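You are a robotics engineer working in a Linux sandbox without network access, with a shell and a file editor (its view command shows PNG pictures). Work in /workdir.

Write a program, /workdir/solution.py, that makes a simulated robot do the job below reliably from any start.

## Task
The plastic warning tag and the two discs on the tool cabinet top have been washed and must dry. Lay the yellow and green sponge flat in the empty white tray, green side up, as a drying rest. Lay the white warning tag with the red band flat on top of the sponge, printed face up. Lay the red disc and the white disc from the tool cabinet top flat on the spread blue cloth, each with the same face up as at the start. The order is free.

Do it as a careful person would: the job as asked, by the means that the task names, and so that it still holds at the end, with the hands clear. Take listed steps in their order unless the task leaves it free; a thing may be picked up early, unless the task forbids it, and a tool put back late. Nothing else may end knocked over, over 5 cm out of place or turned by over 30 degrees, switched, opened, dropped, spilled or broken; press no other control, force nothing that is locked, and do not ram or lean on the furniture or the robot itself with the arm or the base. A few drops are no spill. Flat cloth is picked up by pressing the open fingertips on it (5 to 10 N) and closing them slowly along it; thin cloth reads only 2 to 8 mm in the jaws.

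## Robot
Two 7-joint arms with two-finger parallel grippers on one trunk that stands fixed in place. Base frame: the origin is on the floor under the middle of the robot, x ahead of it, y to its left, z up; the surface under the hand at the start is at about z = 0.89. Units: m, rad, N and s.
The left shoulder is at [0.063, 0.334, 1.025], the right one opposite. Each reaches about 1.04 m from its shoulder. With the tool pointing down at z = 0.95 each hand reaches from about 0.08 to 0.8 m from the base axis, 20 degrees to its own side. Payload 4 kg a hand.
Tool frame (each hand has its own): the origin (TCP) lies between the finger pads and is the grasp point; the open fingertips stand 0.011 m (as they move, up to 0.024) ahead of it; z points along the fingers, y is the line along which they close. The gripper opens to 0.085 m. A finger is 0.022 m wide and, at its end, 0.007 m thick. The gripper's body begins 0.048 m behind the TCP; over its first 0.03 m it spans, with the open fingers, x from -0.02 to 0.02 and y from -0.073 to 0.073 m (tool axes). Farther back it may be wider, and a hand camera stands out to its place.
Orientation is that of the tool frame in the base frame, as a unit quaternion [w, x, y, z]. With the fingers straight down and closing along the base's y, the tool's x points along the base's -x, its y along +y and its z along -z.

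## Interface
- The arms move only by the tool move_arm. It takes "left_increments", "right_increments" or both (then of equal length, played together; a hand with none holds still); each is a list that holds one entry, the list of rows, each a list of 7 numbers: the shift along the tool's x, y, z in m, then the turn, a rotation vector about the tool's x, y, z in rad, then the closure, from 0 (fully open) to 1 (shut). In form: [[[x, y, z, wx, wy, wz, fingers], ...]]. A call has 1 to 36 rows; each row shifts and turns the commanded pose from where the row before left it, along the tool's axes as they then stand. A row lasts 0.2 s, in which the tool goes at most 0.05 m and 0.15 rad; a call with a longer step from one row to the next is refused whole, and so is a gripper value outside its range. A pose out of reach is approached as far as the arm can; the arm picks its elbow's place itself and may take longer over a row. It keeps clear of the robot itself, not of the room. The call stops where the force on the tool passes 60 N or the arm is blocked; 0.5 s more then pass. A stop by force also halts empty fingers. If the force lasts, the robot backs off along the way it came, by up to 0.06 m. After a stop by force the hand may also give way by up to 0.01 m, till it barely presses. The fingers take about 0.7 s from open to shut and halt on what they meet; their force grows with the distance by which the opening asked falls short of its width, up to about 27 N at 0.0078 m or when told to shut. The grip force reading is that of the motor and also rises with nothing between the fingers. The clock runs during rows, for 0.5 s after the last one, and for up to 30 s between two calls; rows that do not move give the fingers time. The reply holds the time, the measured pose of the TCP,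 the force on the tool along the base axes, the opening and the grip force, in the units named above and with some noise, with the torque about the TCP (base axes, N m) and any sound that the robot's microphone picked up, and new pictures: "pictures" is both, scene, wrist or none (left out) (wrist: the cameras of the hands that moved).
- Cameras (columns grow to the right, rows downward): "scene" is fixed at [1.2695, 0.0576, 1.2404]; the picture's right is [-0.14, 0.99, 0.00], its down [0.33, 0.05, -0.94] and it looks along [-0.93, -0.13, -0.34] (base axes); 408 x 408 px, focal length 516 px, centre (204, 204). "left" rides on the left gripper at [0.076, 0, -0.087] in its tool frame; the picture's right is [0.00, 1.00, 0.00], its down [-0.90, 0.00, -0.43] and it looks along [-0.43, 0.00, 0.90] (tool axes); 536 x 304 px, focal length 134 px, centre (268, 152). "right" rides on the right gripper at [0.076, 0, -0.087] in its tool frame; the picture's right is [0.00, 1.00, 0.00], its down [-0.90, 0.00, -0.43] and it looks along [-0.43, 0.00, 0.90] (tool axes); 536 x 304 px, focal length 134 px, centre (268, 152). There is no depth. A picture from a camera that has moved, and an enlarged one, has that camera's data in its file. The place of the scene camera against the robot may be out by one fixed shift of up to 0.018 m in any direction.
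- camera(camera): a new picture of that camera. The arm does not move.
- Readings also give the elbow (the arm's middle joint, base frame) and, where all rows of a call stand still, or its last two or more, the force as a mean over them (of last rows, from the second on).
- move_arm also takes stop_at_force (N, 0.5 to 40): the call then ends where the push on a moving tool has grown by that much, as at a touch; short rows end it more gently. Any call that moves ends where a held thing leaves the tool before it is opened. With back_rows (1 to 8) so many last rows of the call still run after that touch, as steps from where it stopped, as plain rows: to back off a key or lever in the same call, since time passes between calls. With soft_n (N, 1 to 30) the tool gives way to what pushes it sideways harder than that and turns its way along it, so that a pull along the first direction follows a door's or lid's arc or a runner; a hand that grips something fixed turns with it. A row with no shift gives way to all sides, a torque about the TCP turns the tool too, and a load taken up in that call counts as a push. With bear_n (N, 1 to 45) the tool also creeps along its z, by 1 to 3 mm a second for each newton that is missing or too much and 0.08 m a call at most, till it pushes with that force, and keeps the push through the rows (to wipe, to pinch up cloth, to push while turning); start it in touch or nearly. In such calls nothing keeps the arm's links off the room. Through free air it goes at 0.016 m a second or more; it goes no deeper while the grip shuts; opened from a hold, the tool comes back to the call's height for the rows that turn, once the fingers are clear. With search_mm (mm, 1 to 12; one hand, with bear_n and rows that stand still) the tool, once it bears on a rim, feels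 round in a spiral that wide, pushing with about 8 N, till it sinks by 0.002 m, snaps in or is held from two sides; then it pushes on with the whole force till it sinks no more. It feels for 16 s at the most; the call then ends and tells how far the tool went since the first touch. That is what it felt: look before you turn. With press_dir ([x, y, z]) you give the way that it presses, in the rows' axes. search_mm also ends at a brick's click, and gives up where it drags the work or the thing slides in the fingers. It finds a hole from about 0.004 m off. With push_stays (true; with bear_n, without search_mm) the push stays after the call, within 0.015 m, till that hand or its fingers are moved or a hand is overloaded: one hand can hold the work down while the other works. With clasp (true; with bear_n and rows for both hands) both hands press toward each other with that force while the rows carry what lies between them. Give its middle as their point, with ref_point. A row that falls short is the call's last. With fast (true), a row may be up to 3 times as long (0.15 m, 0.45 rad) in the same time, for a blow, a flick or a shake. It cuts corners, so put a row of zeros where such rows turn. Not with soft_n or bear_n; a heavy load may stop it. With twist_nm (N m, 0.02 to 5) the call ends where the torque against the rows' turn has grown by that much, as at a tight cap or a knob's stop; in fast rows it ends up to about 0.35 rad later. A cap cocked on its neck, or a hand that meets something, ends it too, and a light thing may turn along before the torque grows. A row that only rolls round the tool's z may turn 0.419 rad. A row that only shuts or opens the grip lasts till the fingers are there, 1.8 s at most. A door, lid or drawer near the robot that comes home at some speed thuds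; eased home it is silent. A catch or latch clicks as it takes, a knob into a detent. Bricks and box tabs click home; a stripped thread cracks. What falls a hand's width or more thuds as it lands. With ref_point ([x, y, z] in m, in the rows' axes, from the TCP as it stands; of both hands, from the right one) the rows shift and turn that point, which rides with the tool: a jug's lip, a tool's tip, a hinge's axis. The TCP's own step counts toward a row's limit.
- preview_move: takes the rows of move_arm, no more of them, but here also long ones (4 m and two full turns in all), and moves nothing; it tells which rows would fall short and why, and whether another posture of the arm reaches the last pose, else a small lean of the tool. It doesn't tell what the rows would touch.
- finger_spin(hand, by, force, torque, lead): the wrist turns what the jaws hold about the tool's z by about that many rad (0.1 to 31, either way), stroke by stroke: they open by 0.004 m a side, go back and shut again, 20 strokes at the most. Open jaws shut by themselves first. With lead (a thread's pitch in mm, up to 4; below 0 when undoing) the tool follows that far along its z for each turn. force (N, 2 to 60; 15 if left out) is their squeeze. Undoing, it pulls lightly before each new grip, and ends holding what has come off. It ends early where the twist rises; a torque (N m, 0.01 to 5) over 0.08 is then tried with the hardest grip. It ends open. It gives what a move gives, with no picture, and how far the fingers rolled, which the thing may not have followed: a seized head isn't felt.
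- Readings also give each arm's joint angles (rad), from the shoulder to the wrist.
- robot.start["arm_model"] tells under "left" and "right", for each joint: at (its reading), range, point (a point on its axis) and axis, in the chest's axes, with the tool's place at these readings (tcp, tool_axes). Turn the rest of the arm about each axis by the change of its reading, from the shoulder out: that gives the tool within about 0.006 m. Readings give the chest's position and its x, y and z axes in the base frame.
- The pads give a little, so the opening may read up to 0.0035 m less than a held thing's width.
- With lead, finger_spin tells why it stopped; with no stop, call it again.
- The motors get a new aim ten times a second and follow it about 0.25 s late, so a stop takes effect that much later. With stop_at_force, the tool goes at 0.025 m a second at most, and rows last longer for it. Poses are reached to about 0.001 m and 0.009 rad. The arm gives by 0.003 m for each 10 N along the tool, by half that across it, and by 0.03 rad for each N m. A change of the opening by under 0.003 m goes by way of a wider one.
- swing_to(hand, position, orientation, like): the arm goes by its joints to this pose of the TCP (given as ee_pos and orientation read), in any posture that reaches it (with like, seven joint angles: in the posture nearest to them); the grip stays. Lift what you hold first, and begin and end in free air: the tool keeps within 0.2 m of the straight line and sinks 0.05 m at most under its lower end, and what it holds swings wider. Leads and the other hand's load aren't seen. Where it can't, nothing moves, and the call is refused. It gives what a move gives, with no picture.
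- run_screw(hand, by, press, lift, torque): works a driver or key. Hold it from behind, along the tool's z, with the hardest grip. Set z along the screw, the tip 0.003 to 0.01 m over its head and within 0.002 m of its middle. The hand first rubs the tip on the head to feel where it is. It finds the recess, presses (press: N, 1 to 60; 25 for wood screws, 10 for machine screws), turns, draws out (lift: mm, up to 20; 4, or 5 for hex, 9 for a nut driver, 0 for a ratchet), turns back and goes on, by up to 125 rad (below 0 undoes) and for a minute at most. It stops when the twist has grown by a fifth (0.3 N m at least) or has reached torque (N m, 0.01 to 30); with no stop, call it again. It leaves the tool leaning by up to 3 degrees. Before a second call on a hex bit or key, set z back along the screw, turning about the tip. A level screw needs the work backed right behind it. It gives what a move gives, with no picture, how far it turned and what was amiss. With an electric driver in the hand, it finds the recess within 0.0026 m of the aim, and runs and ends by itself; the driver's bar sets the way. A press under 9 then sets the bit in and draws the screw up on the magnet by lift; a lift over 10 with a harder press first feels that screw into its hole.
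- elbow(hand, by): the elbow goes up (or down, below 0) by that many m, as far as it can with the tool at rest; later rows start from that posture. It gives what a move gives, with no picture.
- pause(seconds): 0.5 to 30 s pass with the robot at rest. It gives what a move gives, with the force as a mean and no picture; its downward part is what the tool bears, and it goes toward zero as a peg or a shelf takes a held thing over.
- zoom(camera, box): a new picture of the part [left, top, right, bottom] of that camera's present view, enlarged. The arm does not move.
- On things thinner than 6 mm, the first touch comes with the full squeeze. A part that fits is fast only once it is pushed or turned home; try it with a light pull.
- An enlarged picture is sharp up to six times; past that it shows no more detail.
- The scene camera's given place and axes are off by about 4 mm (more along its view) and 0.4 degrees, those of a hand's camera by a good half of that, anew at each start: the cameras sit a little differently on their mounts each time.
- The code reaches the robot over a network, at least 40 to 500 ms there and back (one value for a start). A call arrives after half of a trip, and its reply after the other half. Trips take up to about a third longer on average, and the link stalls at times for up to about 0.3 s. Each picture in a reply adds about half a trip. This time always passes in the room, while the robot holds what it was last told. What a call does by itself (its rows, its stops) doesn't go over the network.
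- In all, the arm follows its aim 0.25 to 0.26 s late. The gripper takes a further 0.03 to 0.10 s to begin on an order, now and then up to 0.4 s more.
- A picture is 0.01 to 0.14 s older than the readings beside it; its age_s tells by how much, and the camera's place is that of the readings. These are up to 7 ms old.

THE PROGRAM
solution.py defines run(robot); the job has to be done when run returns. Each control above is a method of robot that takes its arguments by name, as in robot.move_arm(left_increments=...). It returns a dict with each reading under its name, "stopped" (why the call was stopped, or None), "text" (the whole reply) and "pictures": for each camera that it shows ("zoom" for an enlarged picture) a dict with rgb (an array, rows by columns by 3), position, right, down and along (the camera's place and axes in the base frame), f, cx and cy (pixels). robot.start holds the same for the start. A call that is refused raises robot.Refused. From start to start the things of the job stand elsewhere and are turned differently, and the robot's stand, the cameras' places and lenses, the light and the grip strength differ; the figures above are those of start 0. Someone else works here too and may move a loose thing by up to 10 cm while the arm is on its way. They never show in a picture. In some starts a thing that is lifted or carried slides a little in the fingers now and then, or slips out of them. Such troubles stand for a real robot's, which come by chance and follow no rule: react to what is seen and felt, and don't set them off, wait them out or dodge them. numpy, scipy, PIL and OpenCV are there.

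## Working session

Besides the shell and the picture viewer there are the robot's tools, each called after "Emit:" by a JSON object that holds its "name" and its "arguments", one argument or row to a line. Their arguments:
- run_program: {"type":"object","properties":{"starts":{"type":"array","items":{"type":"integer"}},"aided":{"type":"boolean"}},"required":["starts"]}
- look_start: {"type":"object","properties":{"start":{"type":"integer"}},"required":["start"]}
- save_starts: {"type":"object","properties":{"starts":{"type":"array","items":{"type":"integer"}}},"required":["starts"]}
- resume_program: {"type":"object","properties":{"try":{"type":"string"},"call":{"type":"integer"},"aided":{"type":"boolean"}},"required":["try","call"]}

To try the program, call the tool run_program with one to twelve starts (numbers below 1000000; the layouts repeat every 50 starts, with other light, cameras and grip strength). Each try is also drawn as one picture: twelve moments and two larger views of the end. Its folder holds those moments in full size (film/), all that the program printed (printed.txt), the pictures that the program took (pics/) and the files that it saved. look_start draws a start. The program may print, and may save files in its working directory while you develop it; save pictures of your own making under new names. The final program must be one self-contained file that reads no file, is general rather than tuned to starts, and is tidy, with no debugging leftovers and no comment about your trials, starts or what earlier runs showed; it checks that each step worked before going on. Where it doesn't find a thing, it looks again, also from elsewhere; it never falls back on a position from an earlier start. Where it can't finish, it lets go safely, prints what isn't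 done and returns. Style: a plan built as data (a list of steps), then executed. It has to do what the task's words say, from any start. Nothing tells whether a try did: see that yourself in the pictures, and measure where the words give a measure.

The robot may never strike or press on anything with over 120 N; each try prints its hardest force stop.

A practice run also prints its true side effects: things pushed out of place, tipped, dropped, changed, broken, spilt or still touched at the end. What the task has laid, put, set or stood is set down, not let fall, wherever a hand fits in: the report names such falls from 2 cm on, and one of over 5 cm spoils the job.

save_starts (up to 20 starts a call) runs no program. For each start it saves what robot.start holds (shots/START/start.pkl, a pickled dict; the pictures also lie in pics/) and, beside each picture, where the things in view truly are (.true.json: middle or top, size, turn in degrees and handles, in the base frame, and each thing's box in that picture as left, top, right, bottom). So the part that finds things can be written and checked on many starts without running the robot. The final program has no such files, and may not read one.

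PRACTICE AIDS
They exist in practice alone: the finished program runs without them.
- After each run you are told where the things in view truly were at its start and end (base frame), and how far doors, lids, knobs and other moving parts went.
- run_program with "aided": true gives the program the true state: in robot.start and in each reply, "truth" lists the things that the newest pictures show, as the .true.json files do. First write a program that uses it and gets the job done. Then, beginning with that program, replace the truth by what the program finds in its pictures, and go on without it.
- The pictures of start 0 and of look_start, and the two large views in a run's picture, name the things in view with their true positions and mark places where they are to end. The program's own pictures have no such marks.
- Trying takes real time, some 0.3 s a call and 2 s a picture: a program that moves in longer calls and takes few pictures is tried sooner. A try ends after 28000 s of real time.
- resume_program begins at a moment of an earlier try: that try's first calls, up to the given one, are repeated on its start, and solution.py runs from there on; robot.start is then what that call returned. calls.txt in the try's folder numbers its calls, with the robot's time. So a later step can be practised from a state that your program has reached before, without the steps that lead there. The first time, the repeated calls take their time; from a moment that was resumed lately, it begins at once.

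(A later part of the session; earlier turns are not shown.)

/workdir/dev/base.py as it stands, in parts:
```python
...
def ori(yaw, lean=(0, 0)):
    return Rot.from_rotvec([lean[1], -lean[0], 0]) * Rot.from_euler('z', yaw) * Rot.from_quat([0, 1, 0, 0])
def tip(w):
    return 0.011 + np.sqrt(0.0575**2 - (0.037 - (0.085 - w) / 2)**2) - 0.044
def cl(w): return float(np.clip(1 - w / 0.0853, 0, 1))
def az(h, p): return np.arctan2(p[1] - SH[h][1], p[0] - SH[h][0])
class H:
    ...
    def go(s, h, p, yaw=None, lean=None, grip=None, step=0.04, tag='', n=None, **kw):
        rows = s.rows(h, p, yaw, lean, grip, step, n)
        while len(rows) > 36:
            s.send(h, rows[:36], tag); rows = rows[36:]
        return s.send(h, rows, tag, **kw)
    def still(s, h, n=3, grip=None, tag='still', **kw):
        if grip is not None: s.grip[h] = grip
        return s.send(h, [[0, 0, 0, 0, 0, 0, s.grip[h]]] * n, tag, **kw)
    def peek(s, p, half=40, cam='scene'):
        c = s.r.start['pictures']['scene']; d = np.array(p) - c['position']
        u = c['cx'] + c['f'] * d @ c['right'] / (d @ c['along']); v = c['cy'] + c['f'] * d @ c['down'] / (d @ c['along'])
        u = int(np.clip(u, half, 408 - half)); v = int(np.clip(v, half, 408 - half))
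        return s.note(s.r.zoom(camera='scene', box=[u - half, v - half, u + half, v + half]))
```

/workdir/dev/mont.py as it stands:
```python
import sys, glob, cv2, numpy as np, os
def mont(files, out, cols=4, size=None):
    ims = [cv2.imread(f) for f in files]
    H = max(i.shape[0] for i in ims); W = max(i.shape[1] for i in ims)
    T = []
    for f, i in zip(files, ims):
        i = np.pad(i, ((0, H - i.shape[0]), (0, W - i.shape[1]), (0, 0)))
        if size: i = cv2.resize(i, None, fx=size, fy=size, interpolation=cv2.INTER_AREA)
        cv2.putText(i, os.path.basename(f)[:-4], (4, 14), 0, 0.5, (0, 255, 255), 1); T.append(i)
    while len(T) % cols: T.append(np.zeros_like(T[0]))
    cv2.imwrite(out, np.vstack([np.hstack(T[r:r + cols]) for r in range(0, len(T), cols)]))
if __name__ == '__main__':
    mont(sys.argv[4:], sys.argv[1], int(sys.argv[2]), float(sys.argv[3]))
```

```bash
cd /workdir; cat > solution.py <<'EOF'
exec(open('/workdir/dev/base.py').read())
def U(a): return np.array([np.cos(a), np.sin(a), 0])
def grip_at(c, yaw, L, z, w):
    return np.array([c[0], c[1], z + 0.011 * np.sin(np.linalg.norm(L))]) - ori(yaw, L).apply([0, 0, 1]) * tip(w)
def run(robot):
    A = H(robot); h = 'left'
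    A.go('right', [0.33, -0.35, 1.17])
    A.go(h, [0.5, 0.05, 1.15])
    c = np.array(A.truth['sponge']['centre']); yaw = np.radians(184)
    A.go(h, [c[0], c[1], 0.98], yaw, tag='hover', pictures='wrist')
    c = np.array(A.truth['sponge']['centre'])
    A.go(h, [c[0], c[1], 0.918], tag='low', pictures='wrist')
    for w in [0.066, 0.06, 0.056, 0.052, 0.048]:
        A.still(h, grip=cl(w), tag=f'w{w}')
    A.peek(c, 50)
    A.go(h, [c[0], c[1], 0.958], step=0.01, tag='lift', pictures='wrist')
    A.peek(c + [0, 0, 0.04], 50); print(A.truth['sponge'])
    A.go(h, [0.46, -0.03, 0.958], np.radians(270), step=0.02, tag='carry', pictures='wrist'); print(A.truth['sponge'])
    A.go(h, [0.46, -0.03, 0.93], step=0.02, tag='down')
    A.go(h, [0.46, -0.03, 0.905], step=0.001, stop_at_force=1.5, tag='set')
    A.still(h); A.peek([0.46, -0.03, 0.92], 50)
    A.still(h, grip=cl(0.075))
    A.go(h, [0.46, -0.03, 0.99], tag='up', pictures='wrist'); print(A.truth['sponge'])
    # drag
    t = A.truth['warning tag']; c = np.array(t['centre']); a = az(h, c); L = np.radians(22) * U(a)[:2]
    A.go(h, grip_at(c, a + np.pi, L, 0.93, 0.03), a + np.pi, L, grip=cl(0.03), tag='over', pictures='wrist')
    t = A.truth['warning tag']; c = np.array(t['centre']) + 0.008 * U(a)
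    A.go(h, grip_at(c, a + np.pi, L, 0.898, 0.03), tag='low')
    A.go(h, grip_at(c, a + np.pi, L, 0.885, 0.03), step=0.001, stop_at_force=2, tag='touch')
    A.go(h, A.aim[h][:3] - [0, 0, 0.002], n=2, tag='press'); A.still(h)
    for k in range(3):
        A.go(h, A.aim[h][:3] - 0.025 * U(a) * [1, 1, 0] , step=0.005, tag='drag', pictures='wrist'); print(A.truth['warning tag'])
    A.go(h, A.aim[h][:3] + [0, 0, 0.03], tag='up', pictures='wrist'); print(A.truth['warning tag'])
    # pinch
    t = A.truth['warning tag']; c = np.array(t['centre']); a = np.radians(t['yaw'] - 90); L = np.radians(17) * U(a)[:2]; yaw = a + np.pi; c = c + 0.009 * U(a)
    A.go(h, grip_at(c, yaw, L, 0.92, 0.07), yaw, L, grip=cl(0.07), tag='over', pictures='wrist')
    A.go(h, grip_at(c, yaw, L, 0.896, 0.07), tag='low')
    A.go(h, grip_at(c, yaw, L, 0.885, 0.07), step=0.001, stop_at_force=2, tag='touch')
    A.go(h, A.aim[h][:3] - [0, 0, 0.0015], n=2)
    A.go(h, A.aim[h][:3] - ori(yaw, L).apply([0, 0, 1]) * (tip(0.06) - tip(0.07)), grip=cl(0.054), n=3); A.still(h)
    A.go(h, A.aim[h][:3] + [0, 0, 0.02], step=0.004, tag='lift', pictures='wrist'); print(A.truth['warning tag'])
    s = np.array(A.truth['sponge']['centre']); a = -np.pi / 2; L = np.radians(17) * U(a)[:2]; yaw = a + np.pi; s = s + 0.009 * U(a)
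    A.go(h, grip_at([0.6, s[1]], yaw, L, 0.935, 0.06), yaw, L, step=0.02, tag='carry')
    A.go(h, grip_at(s, yaw, L, 0.935, 0.06), yaw, L, step=0.02, tag='carry', pictures='wrist'); print(A.truth['warning tag'])
    A.go(h, grip_at(s, yaw, L, 0.915, 0.06), step=0.001, stop_at_force=1.5, tag='set')
    A.still(h, pictures='wrist'); A.peek(s + [0, 0, 0.02], 50); print(A.truth['warning tag'])
    A.still(h, grip=cl(0.074))
    A.go(h, A.aim[h][:3] + [0, 0, 0.06], step=0.01, tag='up', pictures='wrist'); print(A.truth['warning tag'], A.truth['sponge']); A.peek(s + [0, 0, 0.02], 50)
    # disc
    c = np.array(A.truth['red disc']['centre']); yaw = np.radians(120); L = np.zeros(2)
    A.go(h, grip_at(c, yaw, L, 0.95, 0.06), yaw, L, grip=cl(0.055), tag='over', pictures='wrist'); c = np.array(A.truth['red disc']['centre'])
    A.go(h, grip_at(c, yaw, L, 0.897, 0.055), tag='low')
    A.go(h, grip_at(c, yaw, L, 0.885, 0.055), step=0.001, stop_at_force=2, tag='touch')
    A.go(h, A.aim[h][:3] + [0, 0, tip(0.04) - tip(0.055)], grip=cl(0.032), n=3); A.still(h)
    A.go(h, A.aim[h][:3] + [0, 0, 0.02], step=0.005, tag='lift')
    A.go(h, grip_at([0.6, -0.13], yaw, L, 0.91, 0.04), step=0.02, tag='carry', pictures='wrist')
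    A.go(h, grip_at([0.6, -0.13], yaw, L, 0.885, 0.04), step=0.001, stop_at_force=1.5, tag='set')
    A.still(h); A.peek([0.6, -0.13, 0.9], 40)
    A.still(h, grip=cl(0.052))
    A.go(h, A.aim[h][:3] + [0, 0, 0.06], step=0.01, tag='up', pictures='wrist'); print(A.truth['red disc'], A.truth['microfibre cloth']); A.peek([0.6, -0.13, 0.9], 40)
EOF
```

```text
(no output)
```

Emit:
{"name": "run_program", "arguments": {
  "starts": [0],
  "aided": true
}}

```text
start 0: the program ran to its end; ended at 119 s after 57 calls; force stops 0; side effects: none; picture: runs/009_start0/film.png
truly, at the start (base frame, m): sponge middle [0.592, -0.001, 0.906]; white stock tray top [0.46, -0.03, 0.893], turned 90.0 degrees; warning tag middle [0.784, 0.096, 0.891], turned 5.0 degrees; red disc middle [0.615, 0.082, 0.892], turned -161.0 degrees; microfibre cloth middle [0.673, -0.218, 0.893]; white disc middle [0.684, 0.06, 0.892], turned 55.0 degrees; spray bottle trigger middle [0.42, 0.269, 1.07], turned to -0.0 degrees (shut 0.0, open 20.0); spray bottle middle [0.43, 0.24, 1.002], turned -70.0 degrees; stock tray middle [0.46, -0.03, 0.905], turned 90.0 degrees
truly, at the end (base frame, m): sponge middle [0.429, -0.026, 0.91]; white stock tray top [0.439, -0.028, 0.893], turned 90.0 degrees; warning tag middle [0.565, -0.026, 0.891], turned 2.0 degrees; red disc middle [0.625, 0.086, 0.892], turned -162.0 degrees; microfibre cloth middle [0.671, -0.218, 0.893]; white disc middle [0.672, 0.059, 0.892], turned 58.0 degrees; stock tray middle [0.439, -0.028, 0.905], turned 90.0 degrees; top tool cabinet drawer middle [0.703, -0.03, 0.776], slid to 0.0 (shut 0.0, open 0.415); spray bottle middle [0.43, 0.24, 1.002], turned -70.0 degrees; spray bottle trigger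 middle [0.42, 0.269, 1.07], turned to -0.0 degrees (shut 0.0, open 20.0)
truly, parts that move: spray bottle trigger turns from 0 (shut) to 20 (open) degrees: -0 at the start, -0 to -0 on the way, -0 at the end; emergency stop button slides from 0 (shut) to 8 (open) mm: 0 at the start, 0 to 0 on the way, 0 at the end; top tool cabinet drawer slides from 0 (shut) to 415 (open) mm: 0 at the start, 0 to 0 on the way, 0 at the end
, -0.02] w 0.0738 g 0.0  
{'name': 'warning tag', 'centre': [0.565, -0.026, 0.891], 'size': [0.06, 0.11, 0.002], 'yaw': 2.0, 'tilt': 0, 'foot_top_z': [0.89, 0.892]} {'name': 'sponge', 'centre': [0.429, -0.026, 0.91], 'corners': [[0.399, 0.018, 0.897], [0.4, -0.071, 0.911], [0.46, -0.071, 0.897], [0.459, 0.019, 0.897]], 'top_z': 0.926}
over     t=95.1 l [0.6337 0.0837 0.9685] err [18.7  1.7 -0.5  4.4 -2.5  3.7] F [-0.3, 0.0, 0.1] T [0.04, 0.01, 0.03] w 0.0547 g 0.1  
low      t=96.6 l [0.6324 0.0842 0.9159] err [17.4  2.2 -1.2  1.7 -1.5  5.5] F [0.0, 0.4, 0.1] T [0.06, -0.03, -0.03] w 0.0547 g 0.1  
touch    t=98.9 l [0.6328 0.0833 0.915 ] err [17.8  1.3  9.9  1.7 -1.5  5.5] F [0.0, 0.5, 1.6] T [-0.02, 0.01, -0.02] w 0.0547 g 0.5 stopped in row 7 (left hand): the force on the tool changed by as much 
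         t=100.8 l [0.6333 0.0827 0.9182] err [18.3  0.7  1.2  1.7 -2.5  3.7] F [-0.4, 0.1, 3.1] T [0.0, 0.07, 0.01] w 0.0319 g 0.5  
still    t=102.4 l [0.6334 0.0826 0.9182] err [18.4  0.6  1.2  1.7 -2.5  3.7] F [-0.08, 0.45, 3.15] T [-0.03, 0.06, -0.02] w 0.0319 g 0.4  
lift     t=104.2 l [0.6333 0.0828 0.9374] err [18.3  0.8  0.4  1.7  0.3  4.5] F [0.5, -0.2, 0.4] T [-0.02, 0.0, 0.02] w 0.0319 g 0.1  
carry    t=107.6 l [ 0.6205 -0.0949  0.9325] err [20.5 35.1 -0.1  7.2  7.4  5. ] F [0.7, -0.4, 0.7] T [-0.01, -0.01, 0.03] w 0.0319 g 0.1  ['row 10 (row 10: joint 4 at its end (1 is at the shoulder); short by 0.014 m and 0.0 rad)']
set      t=112.3 l [ 0.6197 -0.0952  0.9178] err [19.7 34.8 10.2  7.2  6.5  3.2] F [0.6, 0.7, 1.0] T [0.05, -0.01, -0.02] w 0.0319 g 0.2 stopped in row 18 (left hand): the force on the tool changed by as muc 
still    t=113.8 l [ 0.6197 -0.0952  0.9178] err [19.7 34.8  0.3  7.2  6.5  3.2] F [-0.27, 0.17, 1.06] T [0.0, -0.02, 0.04] w 0.0319 g 0.3  
still    t=116.0 l [ 0.6198 -0.0952  0.9178] err [19.8 34.8  0.3  7.2  6.5  3.2] F [0.2, 0.05, 0.23] T [-0.02, -0.01, 0.0] w 0.0519 g 0.0  
up       t=117.9 l [ 0.6184 -0.0955  0.9427] err [ 18.4  34.5 -34.8   4.4  11.7   0.2] F [-0.9, 0.0, 0.7] T [0.0, 0.0, -0.03] w 0.0519 g 0.0  ['row 4 (row 4: joint 4 at its end (1 is at the shoulder); short by 0.009 m and 0.0 rad)']
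{'name': 'red disc', 'centre': [0.625, 0.086, 0.892], 'size': [0.04, 0.04, 0.005], 'yaw': -162.0, 'tilt': 0, 'foot_top_z': [0.89, 0.895]} {'name': 'microfibre cloth', 'centre': [0.671, -0.218, 0.893], 'corners': [[0.543, -0.09, 0.893], [0.545, -0.349, 0.894], [0.808, -0.352, 0.893], [0.806, -0.092, 0.893]], 'top_z': 0.896}
```

```bash
cd /workdir; R=$(ls -d runs/* | tail -1); sed -E 's/T \[[^]]*\]//' $R/printed.txt | cut -c1-330 | tr -s ' '; python3 dev/mont.py pics/a.png 4 0.8 $R/pics/*zoom.png;  python3 dev/mont.py pics/b.png 4 0.8 $R/pics/*left.png
```

```text
 t=2.3 r [ 0.3313 -0.3493 1.1677] err [ 1.3 0.7 -2.3 -6281.2 -0. 2. ] F [0.1, 0.3, 0.9] w 0.0852 g 0.0 
 t=4.4 l [0.5009 0.051 1.1518] err [ 0.9 1. 1.8 0. -2. 2. ] F [-1.2, 0.0, 1.6] w 0.0853 g 0.0 
hover t=10.3 l [ 0.5922 -0.0011 0.9801] err [ 0.2 -0.1 0.1 4.2 1.9 4.1] F [0.3, 0.1, -0.3] w 0.0853 g 0.1 
low t=11.8 l [ 0.5909 -0.0011 0.9172] err [-1.1 -0.1 -0.8 -1.8 1.9 2.1] F [0.7, 0.2, 0.3] w 0.0853 g 0.1 
w0.066 t=13.7 l [ 0.5908 -0.0011 0.917 ] err [-1.2 -0.1 -1. 0.2 1.9 2.1] F [-0.08, -0.04, -0.06] w 0.0663 g 0.1 
w0.06 t=15.7 l [ 0.5909 -0.0012 0.9177] err [-1.1 -0.2 -0.3 0.2 3.9 2.1] F [-0.17, 0.07, 0.89] w 0.0594 g 3.2 
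w0.056 t=17.4 l [ 0.5907 -0.001 0.9177] err [-1.3 0. -0.3 0.2 3.9 2.1] F [0.02, 0.18, 1.9] w 0.0574 g 4.2 
w0.052 t=19.1 l [ 0.5907 -0.0011 0.918 ] err [-1.3 -0.1 0. -1.8 3.9 2.1] F [0.03, -0.16, 2.89] w 0.0531 g 5.8 
w0.048 t=20.8 l [ 0.5908 -0.001 0.9185] err [-1.2 0. 0.5 -1.8 3.9 2.1] F [0.28, 0.02, 3.22] w 0.0496 g 6.1 
lift t=23.1 l [ 0.5923 -0.0006 0.9586] err [0.3 0.4 0.6 0.2 3.9 2.1] F [-0.3, -0.1, 0.3] w 0.0494 g 5.5 
{'name': 'sponge', 'centre': [0.594, -0.001, 0.943], 'corners': [[0.548, 0.027, 0.93], [0.552, -0.034, 0.93], [0.639, -0.029, 0.93], [0.636, 0.033, 0.93]], 'top_z': 0.959}
carry t=27.1 l [ 0.4594 -0.03 0.9592] err [-0.6 0. 1.2 -1.4 -2.8 0. ] F [0.2, 0.2, 0.8] w 0.0494 g 5.6 
{'name': 'sponge', 'centre': [0.46, -0.029, 0.944], 'corners': [[0.429, 0.015, 0.931], [0.429, -0.073, 0.931], [0.491, -0.072, 0.931], [0.49, 0.015, 0.931]], 'top_z': 0.96}
down t=28.6 l [ 0.46 -0.0285 0.9299] err [ 0. 1.5 -0.1 -1.4 -1.4 1.4] F [-0.3, 0.1, 0.1] w 0.0494 g 5.9 
set t=31.1 l [ 0.4601 -0.0297 0.9247] err [ 0.1 0.3 19.7 -1.4 -1.4 1.4] F [0.9, 0.2, 1.3] w 0.0494 g 5.7 stopped in row 8 (left hand): the force on the tool changed by as much 
still t=32.6 l [ 0.4601 -0.0298 0.9249] err [ 0.1 0.2 0.6 -1.4 -1.4 1.4] F [0.31, -0.52, 0.81] w 0.0494 g 5.8 
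still t=35.0 l [ 0.4601 -0.0298 0.9249] err [ 0.1 0.2 0.6 -1.4 -1.4 1.4] F [0.26, -0.12, 0.14] w 0.075 g 0.0 
up t=36.6 l [ 0.459 -0.0298 0.9894] err [-1. 0.2 -0.6 -1.4 0. 0. ] F [-0.2, 0.8, -0.7] w 0.075 g 0.0 
{'name': 'sponge', 'centre': [0.46, -0.029, 0.91], 'corners': [[0.43, 0.016, 0.897], [0.43, -0.074, 0.911], [0.49, -0.074, 0.897], [0.49, 0.016, 0.897]], 'top_z': 0.926}
over t=40.7 l [0.7745 0.0996 0.9556] err [-1. 0.9 -0.5 1.7 -2. 6.1] F [0.5, 0.6, 0.3] w 0.0298 g 0.1 
low t=42.1 l [0.782 0.0941 0.9234] err [-1.2 -2.2 -0.7 5.8 -2. 4.9] F [-0.8, 0.7, -1.3] w 0.0298 g 0.0 
touch t=45.0 l [0.7822 0.0963 0.9173] err [-1. 0. 6.2 3.7 -0.2 4.2] F [-0.5, -0.2, 0.5] w 0.0298 g 0.4 stopped in row 10 (left hand): the force on the tool changed by as muc 
press t=46.3 l [0.7827 0.0963 0.9171] err [-0.5 0. 2. 3.7 3.4 1.6] F [-0.9, 0.2, 4.5] w 0.0298 g 0.3 
still t=47.9 l [0.7827 0.0963 0.9171] err [-0.5 0. 2. 3.7 3.4 1.6] F [-0.64, -0.1, 3.5] w 0.0298 g 0.2 
drag t=49.7 l [0.7595 0.1039 0.9173] err [ 0.1 -0.1 2.1 3.7 3.4 1.6] F [1.2, 0.0, 3.7] w 0.0298 g 0.6 
{'name': 'warning tag', 'centre': [0.763, 0.102, 0.891], 'size': [0.06, 0.11, 0.002], 'yaw': 5.0, 'tilt': 0, 'foot_top_z': [0.89, 0.892]}
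drag t=52.0 l [0.7353 0.1114 0.9173] err [-0.3 -0.2 2.1 3.7 3.4 1.6] F [1.6, 0.7, 2.9] w 0.0298 g 0.3 
{'name': 'warning tag', 'centre': [0.741, 0.109, 0.891], 'size': [0.06, 0.11, 0.002], 'yaw': 6.0, 'tilt': 0, 'foot_top_z': [0.89, 0.892]}
drag t=54.3 l [0.7101 0.1187 0.9173] err [-1.7 -0.6 2.1 5.8 3.9 4. ] F [0.1, 0.3, 3.3] w 0.0298 g 0.8 
{'name': 'warning tag', 'centre': [0.718, 0.116, 0.891], 'size': [0.06, 0.11, 0.002], 'yaw': 7.0, 'tilt': 0, 'foot_top_z': [0.89, 0.892]}
up t=55.7 l [0.7097 0.1176 0.9468] err [-2.1 -1.7 1.6 3.7 -0.2 4.2] F [0.1, 0.3, 0.0] w 0.0298 g 0.1 
{'name': 'warning tag', 'centre': [0.717, 0.116, 0.891], 'size': [0.06, 0.11, 0.002], 'yaw': 7.0, 'tilt': 0, 'foot_top_z': [0.89, 0.891]}
over t=58.8 l [0.7154 0.1115 0.9386] err [-2.1 -0.3 -0.3 0.9 6.3 -2.9] F [0.2, 0.5, 0.4] w 0.0696 g 0.1 
low t=60.1 l [0.7157 0.112 0.9167] err [-1.8 0.2 1.8 6.6 1.2 2.5] F [0.4, -0.6, 1.6] w 0.0696 g 0.1 
touch t=62.6 l [0.7172 0.113 0.9087] err [-0.3 1.2 4.8 5.1 2.2 4.1] F [0.4, -0.6, -0.4] w 0.0696 g 0.1 stopped in row 8 (left hand): the force on the tool changed by as much 
 t=63.9 l [0.7161 0.113 0.9088] err [-1.4 1.2 1.6 5.1 2.2 4.1] F [0.4, 1.0, 2.4] w 0.0702 g 0.6 
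 t=65.6 l [0.7162 0.113 0.9116] err [-1.2 0.4 1.9 6.6 1.2 2.5] F [-0.1, -0.9, 2.3] w 0.0598 g 16.1 
still t=67.1 l [0.716 0.1135 0.9116] err [-1.4 0.9 1.9 6.6 1.2 2.5] F [0.36, -1.0, 2.71] w 0.0598 g 15.8 
lift t=69.2 l [0.7165 0.1126 0.9315] err [-0.9 0. 1.8 3.7 2.1 3.9] F [0.0, 0.1, -0.5] w 0.0598 g 15.4 
{'name': 'warning tag', 'centre': [0.716, 0.115, 0.911], 'size': [0.06, 0.11, 0.002], 'yaw': 8.0, 'tilt': 0, 'foot_top_z': [0.91, 0.912]}
carry t=72.3 l [ 0.5996 -0.031 0.9562] err [-0.4 1.4 -0.2 1.4 3. 4.3] F [0.0, 0.2, -0.1] w 0.0598 g 15.4 
carry t=74.2 l [ 0.5201 -0.0339 0.9581] err [60.1 -1.5 1.7 -5.7 -3.7 -4.3] F [-1.4, -1.0, -0.2] w 0.054 g 0.0 stopped in row 6 (left hand): the held thing left the tool; the comman 
{'name': 'warning tag', 'centre': [0.565, -0.026, 0.891], 'size': [0.06, 0.11, 0.002], 'yaw': 2.0, 'tilt': 0, 'foot_top_z': [0.89, 0.892]}
set t=82.5 l [ 0.4897 -0.0324 0.9475] err [29.7 0. 11.1 8.6 2.7 1.4] F [0.2, -0.2, 0.0] w 0.0536 g 0.0 
set t=86.4 l [ 0.478 -0.0322 0.9434] err [18. 0.2 7. 11.4 3.1 1.4] F [0.2, 0.4, 1.3] w 0.0536 g 0.2 stopped in row 15 (left hand): the force on the tool changed by as muc 
still t=88.0 l [ 0.4778 -0.0322 0.9433] err [17.8 0.2 0.3 11.4 3.1 1.4] F [0.04, -0.06, 1.85] w 0.0536 g 0.2 
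{'name': 'warning tag', 'centre': [0.565, -0.026, 0.891], 'size': [0.06, 0.11, 0.002], 'yaw': 2.0, 'tilt': 0, 'foot_top_z': [0.89, 0.892]}
still t=90.4 l [ 0.478 -0.0321 0.9424] err [18. 0.3 -0.6 10. 1.5 0.2] F [0.17, 0.01, 0.74] w 0.0738 g 0.1 
up t=92.5 l [ 0.479 -0.0331 1.0027] err [19. -0.7 -0.3 11.4 3.1 1.4] F [0.6, 0.0, -0.3] w 0.0738 g 0.0 
{'name': 'warning tag', 'centre': [0.565, -0.026, 0.891], 'size': [0.06, 0.11, 0.002], 'yaw': 2.0, 'tilt': 0, 'foot_top_z': [0.89, 0.892]} {'name': 'sponge', 'centre': [0.429, -0.026, 0.91], 'corners': [[0.399, 0.018, 0.897], [0.4, -0.071, 0.911], [0.46, -0.071, 0.897], [0.459, 0.019, 0.897]], 'top_z': 0.926}
over t=95.1 l [0.6337 0.0837 0.9685] err [18.7 1.7 -0.5 4.4 -2.5 3.7] F [-0.3, 0.0, 0.1] w 0.0547 g 0.1 
low t=96.6 l [0.6324 0.0842 0.9159] err [17.4 2.2 -1.2 1.7 -1.5 5.5] F [0.0, 0.4, 0.1] w 0.0547 g 0.1 
touch t=98.9 l [0.6328 0.0833 0.915 ] err [17.8 1.3 9.9 1.7 -1.5 5.5] F [0.0, 0.5, 1.6] w 0.0547 g 0.5 stopped in row 7 (left hand): the force on the tool changed by as much 
 t=100.8 l [0.6333 0.0827 0.9182] err [18.3 0.7 1.2 1.7 -2.5 3.7] F [-0.4, 0.1, 3.1] w 0.0319 g 0.5 
still t=102.4 l [0.6334 0.0826 0.9182] err [18.4 0.6 1.2 1.7 -2.5 3.7] F [-0.08, 0.45, 3.15] w 0.0319 g 0.4 
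lift t=104.2 l [0.6333 0.0828 0.9374] err [18.3 0.8 0.4 1.7 0.3 4.5] F [0.5, -0.2, 0.4] w 0.0319 g 0.1 
carry t=107.6 l [ 0.6205 -0.0949 0.9325] err [20.5 35.1 -0.1 7.2 7.4 5. ] F [0.7, -0.4, 0.7] w 0.0319 g 0.1 ['row 10 (row 10: joint 4 at its end (1 is at the shoulder); short by 0.014 m and 0.0 rad)']
set t=112.3 l [ 0.6197 -0.0952 0.9178] err [19.7 34.8 10.2 7.2 6.5 3.2] F [0.6, 0.7, 1.0] w 0.0319 g 0.2 stopped in row 18 (left hand): the force on the tool changed by as muc 
still t=113.8 l [ 0.6197 -0.0952 0.9178] err [19.7 34.8 0.3 7.2 6.5 3.2] F [-0.27, 0.17, 1.06] w 0.0319 g 0.3 
still t=116.0 l [ 0.6198 -0.0952 0.9178] err [19.8 34.8 0.3 7.2 6.5 3.2] F [0.2, 0.05, 0.23] w 0.0519 g 0.0 
up t=117.9 l [ 0.6184 -0.0955 0.9427] err [ 18.4 34.5 -34.8 4.4 11.7 0.2] F [-0.9, 0.0, 0.7] w 0.0519 g 0.0 ['row 4 (row 4: joint 4 at its end (1 is at the shoulder); short by 0.009 m and 0.0 rad)']
{'name': 'red disc', 'centre': [0.625, 0.086, 0.892], 'size': [0.04, 0.04, 0.005], 'yaw': -162.0, 'tilt': 0, 'foot_top_z': [0.89, 0.895]} {'name': 'microfibre cloth', 'centre': [0.671, -0.218, 0.893], 'corners': [[0.543, -0.09, 0.893], [0.545, -0.349, 0.894], [0.808, -0.352, 0.893], [0.806, -0.092, 0.893]], 'top_z': 0.896}
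```

View /workdir/pics/a.png

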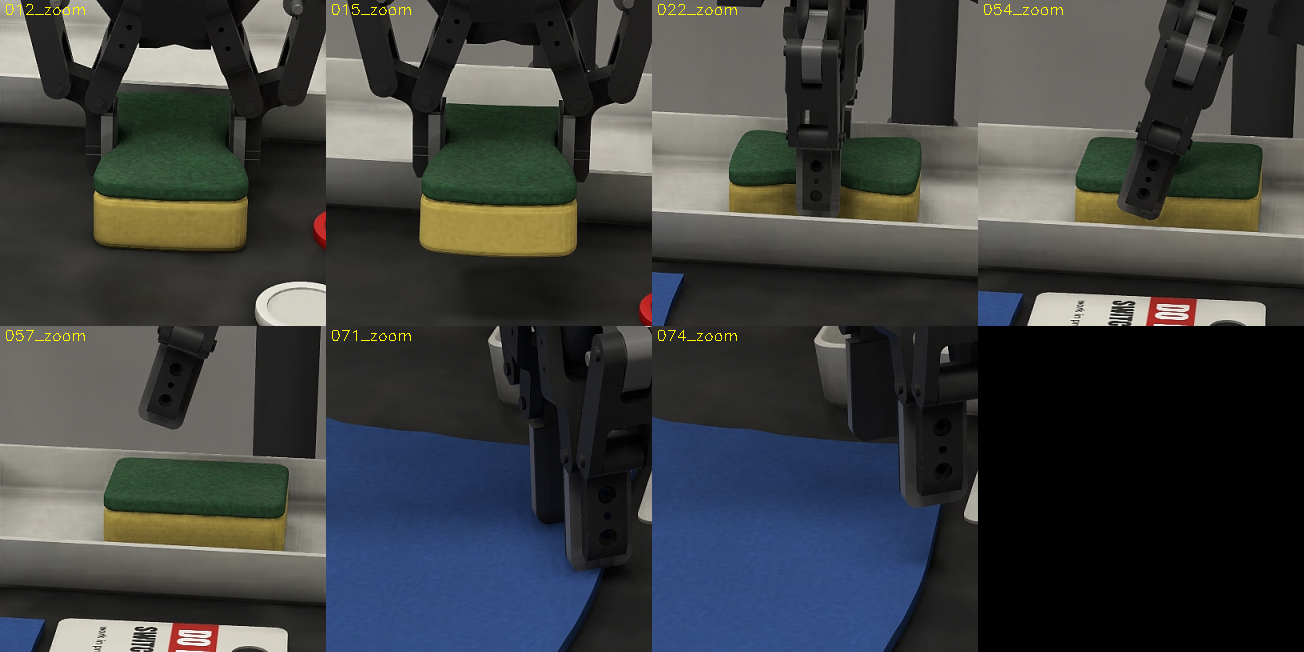

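View /workdir/pics/b.png

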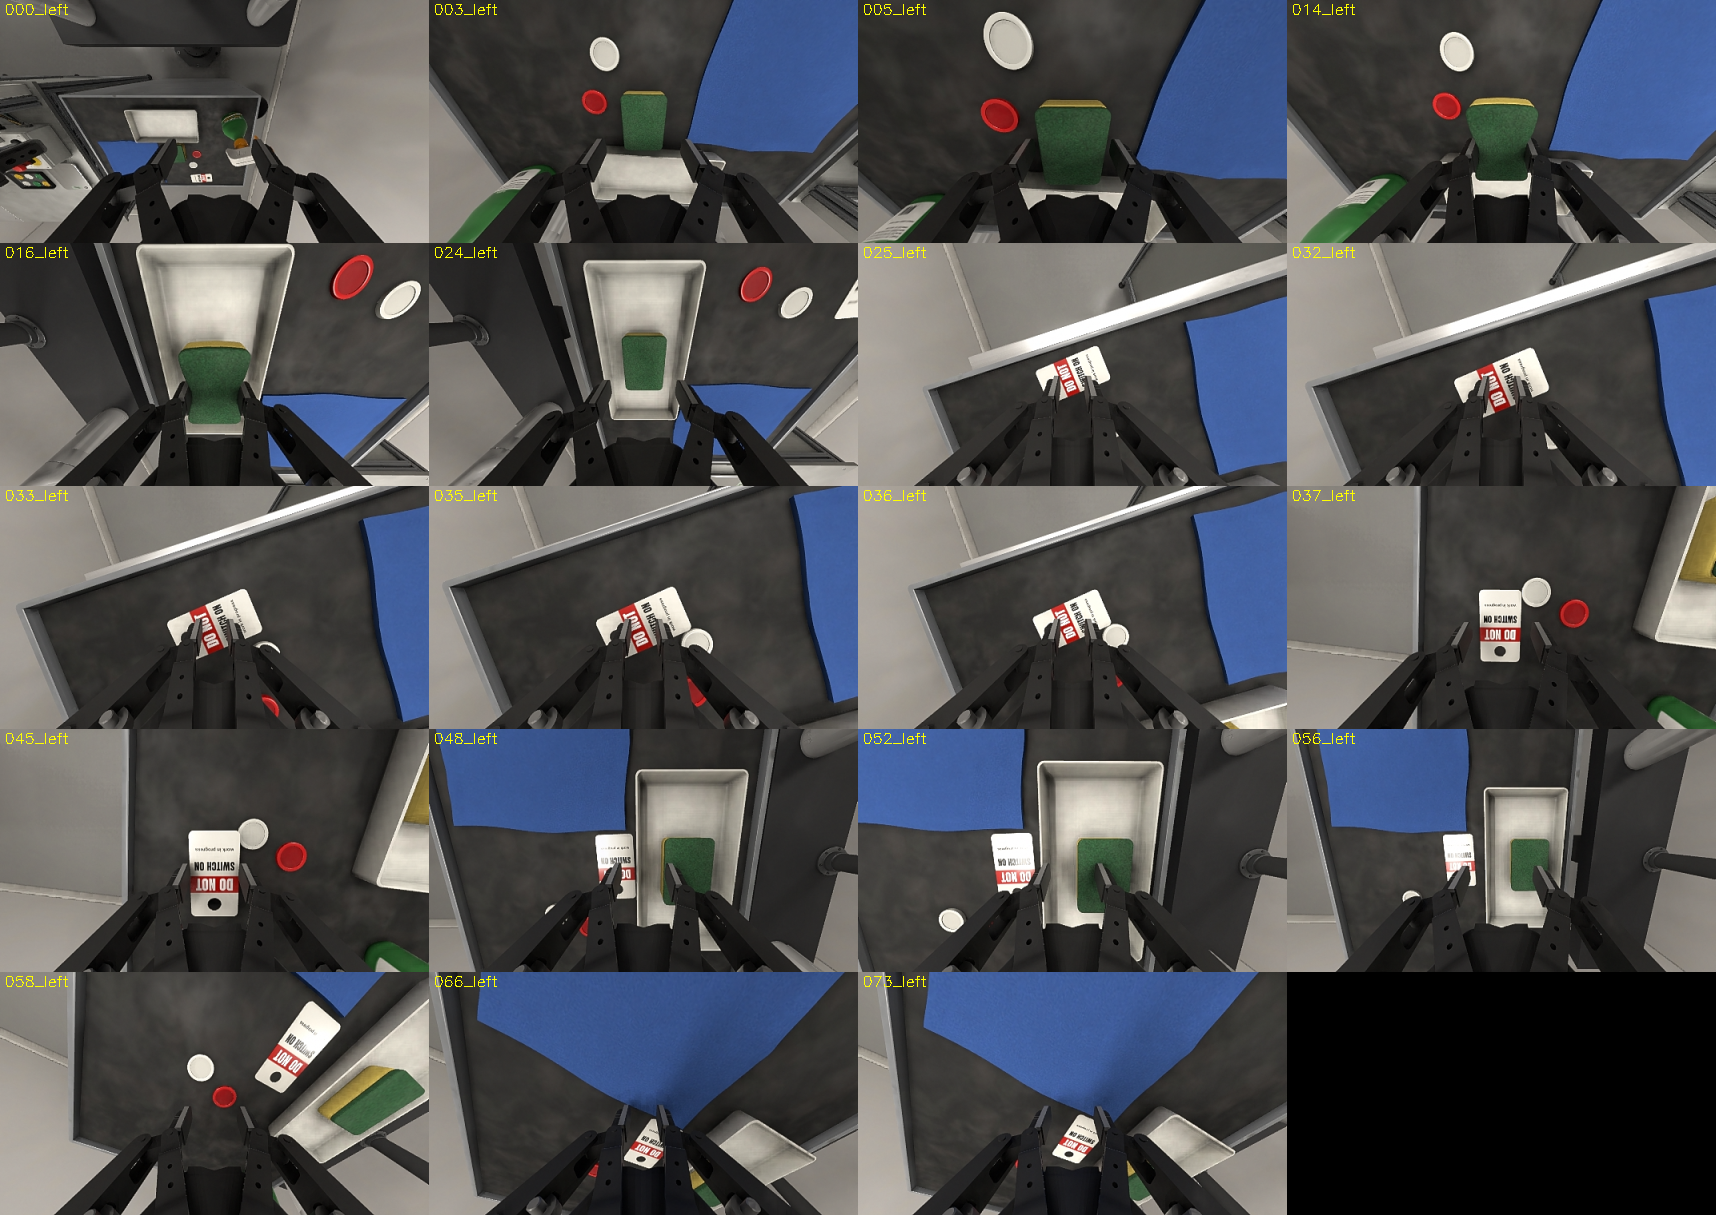

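```bash
cd /workdir; cat > dev/data.py <<'EOF'
import pickle, json, numpy as np, cv2
def load(i):
    d = pickle.load(open(f'/workdir/shots/{i}/start.pkl', 'rb')); T = {}
    for c in ['scene', 'left', 'right']:
        for t in json.load(open(f'/workdir/shots/{i}/pics/000_{c}.true.json'))['things']: T[t['name']] = t
    return d, T
def proj(c, P):
    d = np.asarray(P) - c['position']; z = d @ c['along']
    return np.stack([c['cx'] + c['f'] * (d @ c['right']) / z, c['cy'] + c['f'] * (d @ c['down']) / z], -1)
def pic(path):
    c = {k: np.array(v) if isinstance(v, list) else v for k, v in json.load(open(path[:-4] + '.json')).items()}
    c['rgb'] = cv2.imread(path)[:, :, ::-1].copy(); return c
EOF
cat > dev/col.py <<'EOF'
from data import *
import collections
S = collections.defaultdict(list)
for i in range(40):
    d, T = load(i)
    for cam in ['scene', 'left', 'right']:
        c = d['pictures'][cam]; vis = {t['name'] for t in json.load(open(f'/workdir/shots/{i}/pics/000_{cam}.true.json'))['things'] if 'box' in t}
        def samp(n, P, need):
            if need not in vis: return
            u, v = proj(c, P)
            if 2 <= u < c['rgb'].shape[1] - 2 and 2 <= v < c['rgb'].shape[0] - 2:
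                S[n].append(np.median(c['rgb'][int(v) - 1:int(v) + 2, int(u) - 1:int(u) + 2].reshape(-1, 3), 0))
        samp('sponge', [*T['sponge']['centre'][:2], 0.922], 'sponge')
        samp('red', T['red disc']['centre'], 'red disc'); samp('white', T['white disc']['centre'], 'white disc')
        samp('cloth', T['microfibre cloth']['centre'], 'microfibre cloth'); samp('tray', T['white stock tray']['top'], 'stock tray')
        if 'spray bottle' in T:
            b = T['spray bottle']['centre']; samp('bottle', [b[0], b[1], 1.0], 'spray bottle'); samp('collar', [b[0], b[1], 1.07], 'spray bottle')
        m = (np.array(T['red disc']['centre']) + T['white disc']['centre']) / 2; samp('mat', m, 'red disc')
for n, v in S.items():
    v = np.array(v); hsv = cv2.cvtColor(v[None].astype(np.float32) / 255, cv2.COLOR_RGB2HSV)[0]
    if n == 'red': hsv[:, 0] = (hsv[:, 0] + 180) % 360 - 180
    print(n, len(v)); print(np.percentile(hsv, [3, 10, 25, 50, 75, 90, 97], axis=0).T.round(2))
EOF
cd dev; python3 col.py; python3 - <<'EOF'
from data import *
for i in range(40):
    d,T=load(i); print(i,d['left_joint angles'],d['right_joint angles']) if i in (1,8,10,15,22,24,36,38,39) else None
# ortho of the tag
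c=pic('/workdir/runs/009_start0/pics/037_left.png')
a=np.radians(97); u=np.array([np.cos(a),np.sin(a),0]); v=np.array([-u[1],u[0],0])
g=np.mgrid[-0.045:0.045:0.0002,-0.07:0.07:0.0002]
P=np.array([0.717,0.116,0.8914])+g[1][...,None]*u+g[0][...,None]*v
uv=(proj(c,P)-0.5).astype(np.float32); im=cv2.remap(c['rgb'],uv[...,0],uv[...,1],cv2.INTER_CUBIC)[:,:,::-1].copy()
c=pic('/workdir/runs/003_start0/pics/030_zoom.png'); a=np.radians(95); u=np.array([np.cos(a),np.sin(a),0]); v=np.array([-u[1],u[0],0])
P=np.array([0.784,0.096,0.8914])+g[1][...,None]*u+g[0][...,None]*v
uv=(proj(c,P)-0.5).astype(np.float32); im2=cv2.remap(c['rgb'],uv[...,0],uv[...,1],cv2.INTER_CUBIC)[:,:,::-1].copy()
for m in (im,im2):
    for x in range(0,700,50): cv2.line(m,(x,0),(x,15),(0,255,255),1)
    cv2.rectangle(m,(75,75),(625,375),(0,255,0),1)
cv2.imwrite('/workdir/pics/a.png',np.vstack([im,im2]))
EOF
```

```text
sponge 115
[[2.5650e+01 1.1242e+02 1.2381e+02 1.2774e+02 1.3333e+02 1.3734e+02
  1.4114e+02]
 [7.0000e-02 2.1000e-01 3.4000e-01 3.6000e-01 3.8000e-01 4.0000e-01
  4.1000e-01]
 [1.3000e-01 3.0000e-01 3.3000e-01 3.6000e-01 4.0000e-01 4.4000e-01
  5.0000e-01]]
red 111
[[-3.36 -2.5  -1.76 -0.94  0.    0.58  1.64]
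 [ 0.24  0.6   0.65  0.69  0.75  0.8   0.85]
 [ 0.22  0.4   0.54  0.6   0.65  0.73  0.78]]
white 96
[[0.0000e+00 2.4000e+01 3.1650e+01 3.9410e+01 6.0000e+01 1.3625e+02
  2.0159e+02]
 [0.0000e+00 2.0000e-02 4.0000e-02 5.0000e-02 8.0000e-02 1.1000e-01
  1.3000e-01]
 [2.2000e-01 4.9000e-01 7.2000e-01 8.1000e-01 8.9000e-01 9.5000e-01
  1.0000e+00]]
cloth 120
[[218.47 219.61 220.33 220.87 221.49 222.01 222.46]
 [  0.53   0.58   0.59   0.6    0.62   0.64   0.66]
 [  0.51   0.53   0.57   0.62   0.67   0.71   0.78]]
tray 116
[[1.6350e+01 2.3250e+01 3.3710e+01 4.2680e+01 6.0000e+01 1.6393e+02
  2.1825e+02]
 [0.0000e+00 2.0000e-02 3.0000e-02 5.0000e-02 7.0000e-02 9.0000e-02
  1.2000e-01]
 [6.6000e-01 7.3000e-01 7.8000e-01 8.7000e-01 9.2000e-01 9.6000e-01
  1.0000e+00]]
bottle 107
[[ 28.75  33.12 115.07 120.   123.64 127.16 129.75]
 [  0.37   0.43   0.46   0.49   0.53   0.73   0.84]
 [  0.22   0.27   0.31   0.37   0.44   0.5    0.59]]
collar 93
[[9.1200e+00 2.2500e+01 2.5950e+01 3.0230e+01 3.2700e+01 4.0000e+01
  2.2656e+02]
 [2.0000e-02 4.0000e-02 9.0000e-02 6.9000e-01 8.2000e-01 8.7000e-01
  9.1000e-01]
 [3.8000e-01 4.3000e-01 4.9000e-01 5.6000e-01 6.5000e-01 7.9000e-01
  8.7000e-01]]
mat 111
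[[0.000e+00 0.000e+00 2.125e+01 3.000e+01 2.050e+02 2.400e+02 3.300e+02]
 [1.000e-02 3.000e-02 4.000e-02 6.000e-02 1.000e-01 1.400e-01 1.800e-01]
 [1.100e-01 1.300e-01 1.700e-01 2.000e-01 2.400e-01 2.700e-01 3.400e-01]]
1 [0.031, 0.316, -0.623, 1.312, 0.183, 1.569, 2.51] [-0.024, 0.251, -0.588, 1.307, 0.138, 1.625, 2.601]
8 [0.126, 0.199, -0.321, 1.449, 0.063, 1.504, 2.697] [0.625, 0.14, -0.003, 1.321, 0.0, 1.681, 2.513]
10 [-0.45, 0.08, 0.246, 1.45, -0.019, 1.614, -2.447] [-0.878, 0.367, -1.581, 1.468, 0.368, 1.67, 2.475]
15 [-0.763, 0.073, 0.023, 1.518, -0.002, 1.548, -2.354] [0.003, 0.278, -0.59, 1.356, 0.154, 1.553, 2.564]
22 [-0.777, 0.082, 0.197, 1.447, -0.016, 1.614, -2.169] [0.178, 0.36, -0.517, 1.269, 0.175, 1.557, 2.473]
24 [-0.375, 0.421, -0.937, 1.241, 0.335, 1.637, 2.646] [0.532, 0.14, -0.106, 1.248, 0.016, 1.754, 2.506]
36 [-0.234, 0.333, -0.618, 1.288, 0.19, 1.578, 2.786] [-0.307, 0.225, -0.855, 1.285, 0.171, 1.705, 2.63]
38 [-0.469, 0.335, -0.852, 1.403, 0.25, 1.515, 2.775] [0.112, 0.342, -0.564, 1.326, 0.182, 1.524, 2.485]
39 [-0.546, 0.284, -1.166, 1.438, 0.26, 1.587, 2.541] [0.705, 0.23, 0.003, 1.194, -0.002, 1.717, 2.442]
```

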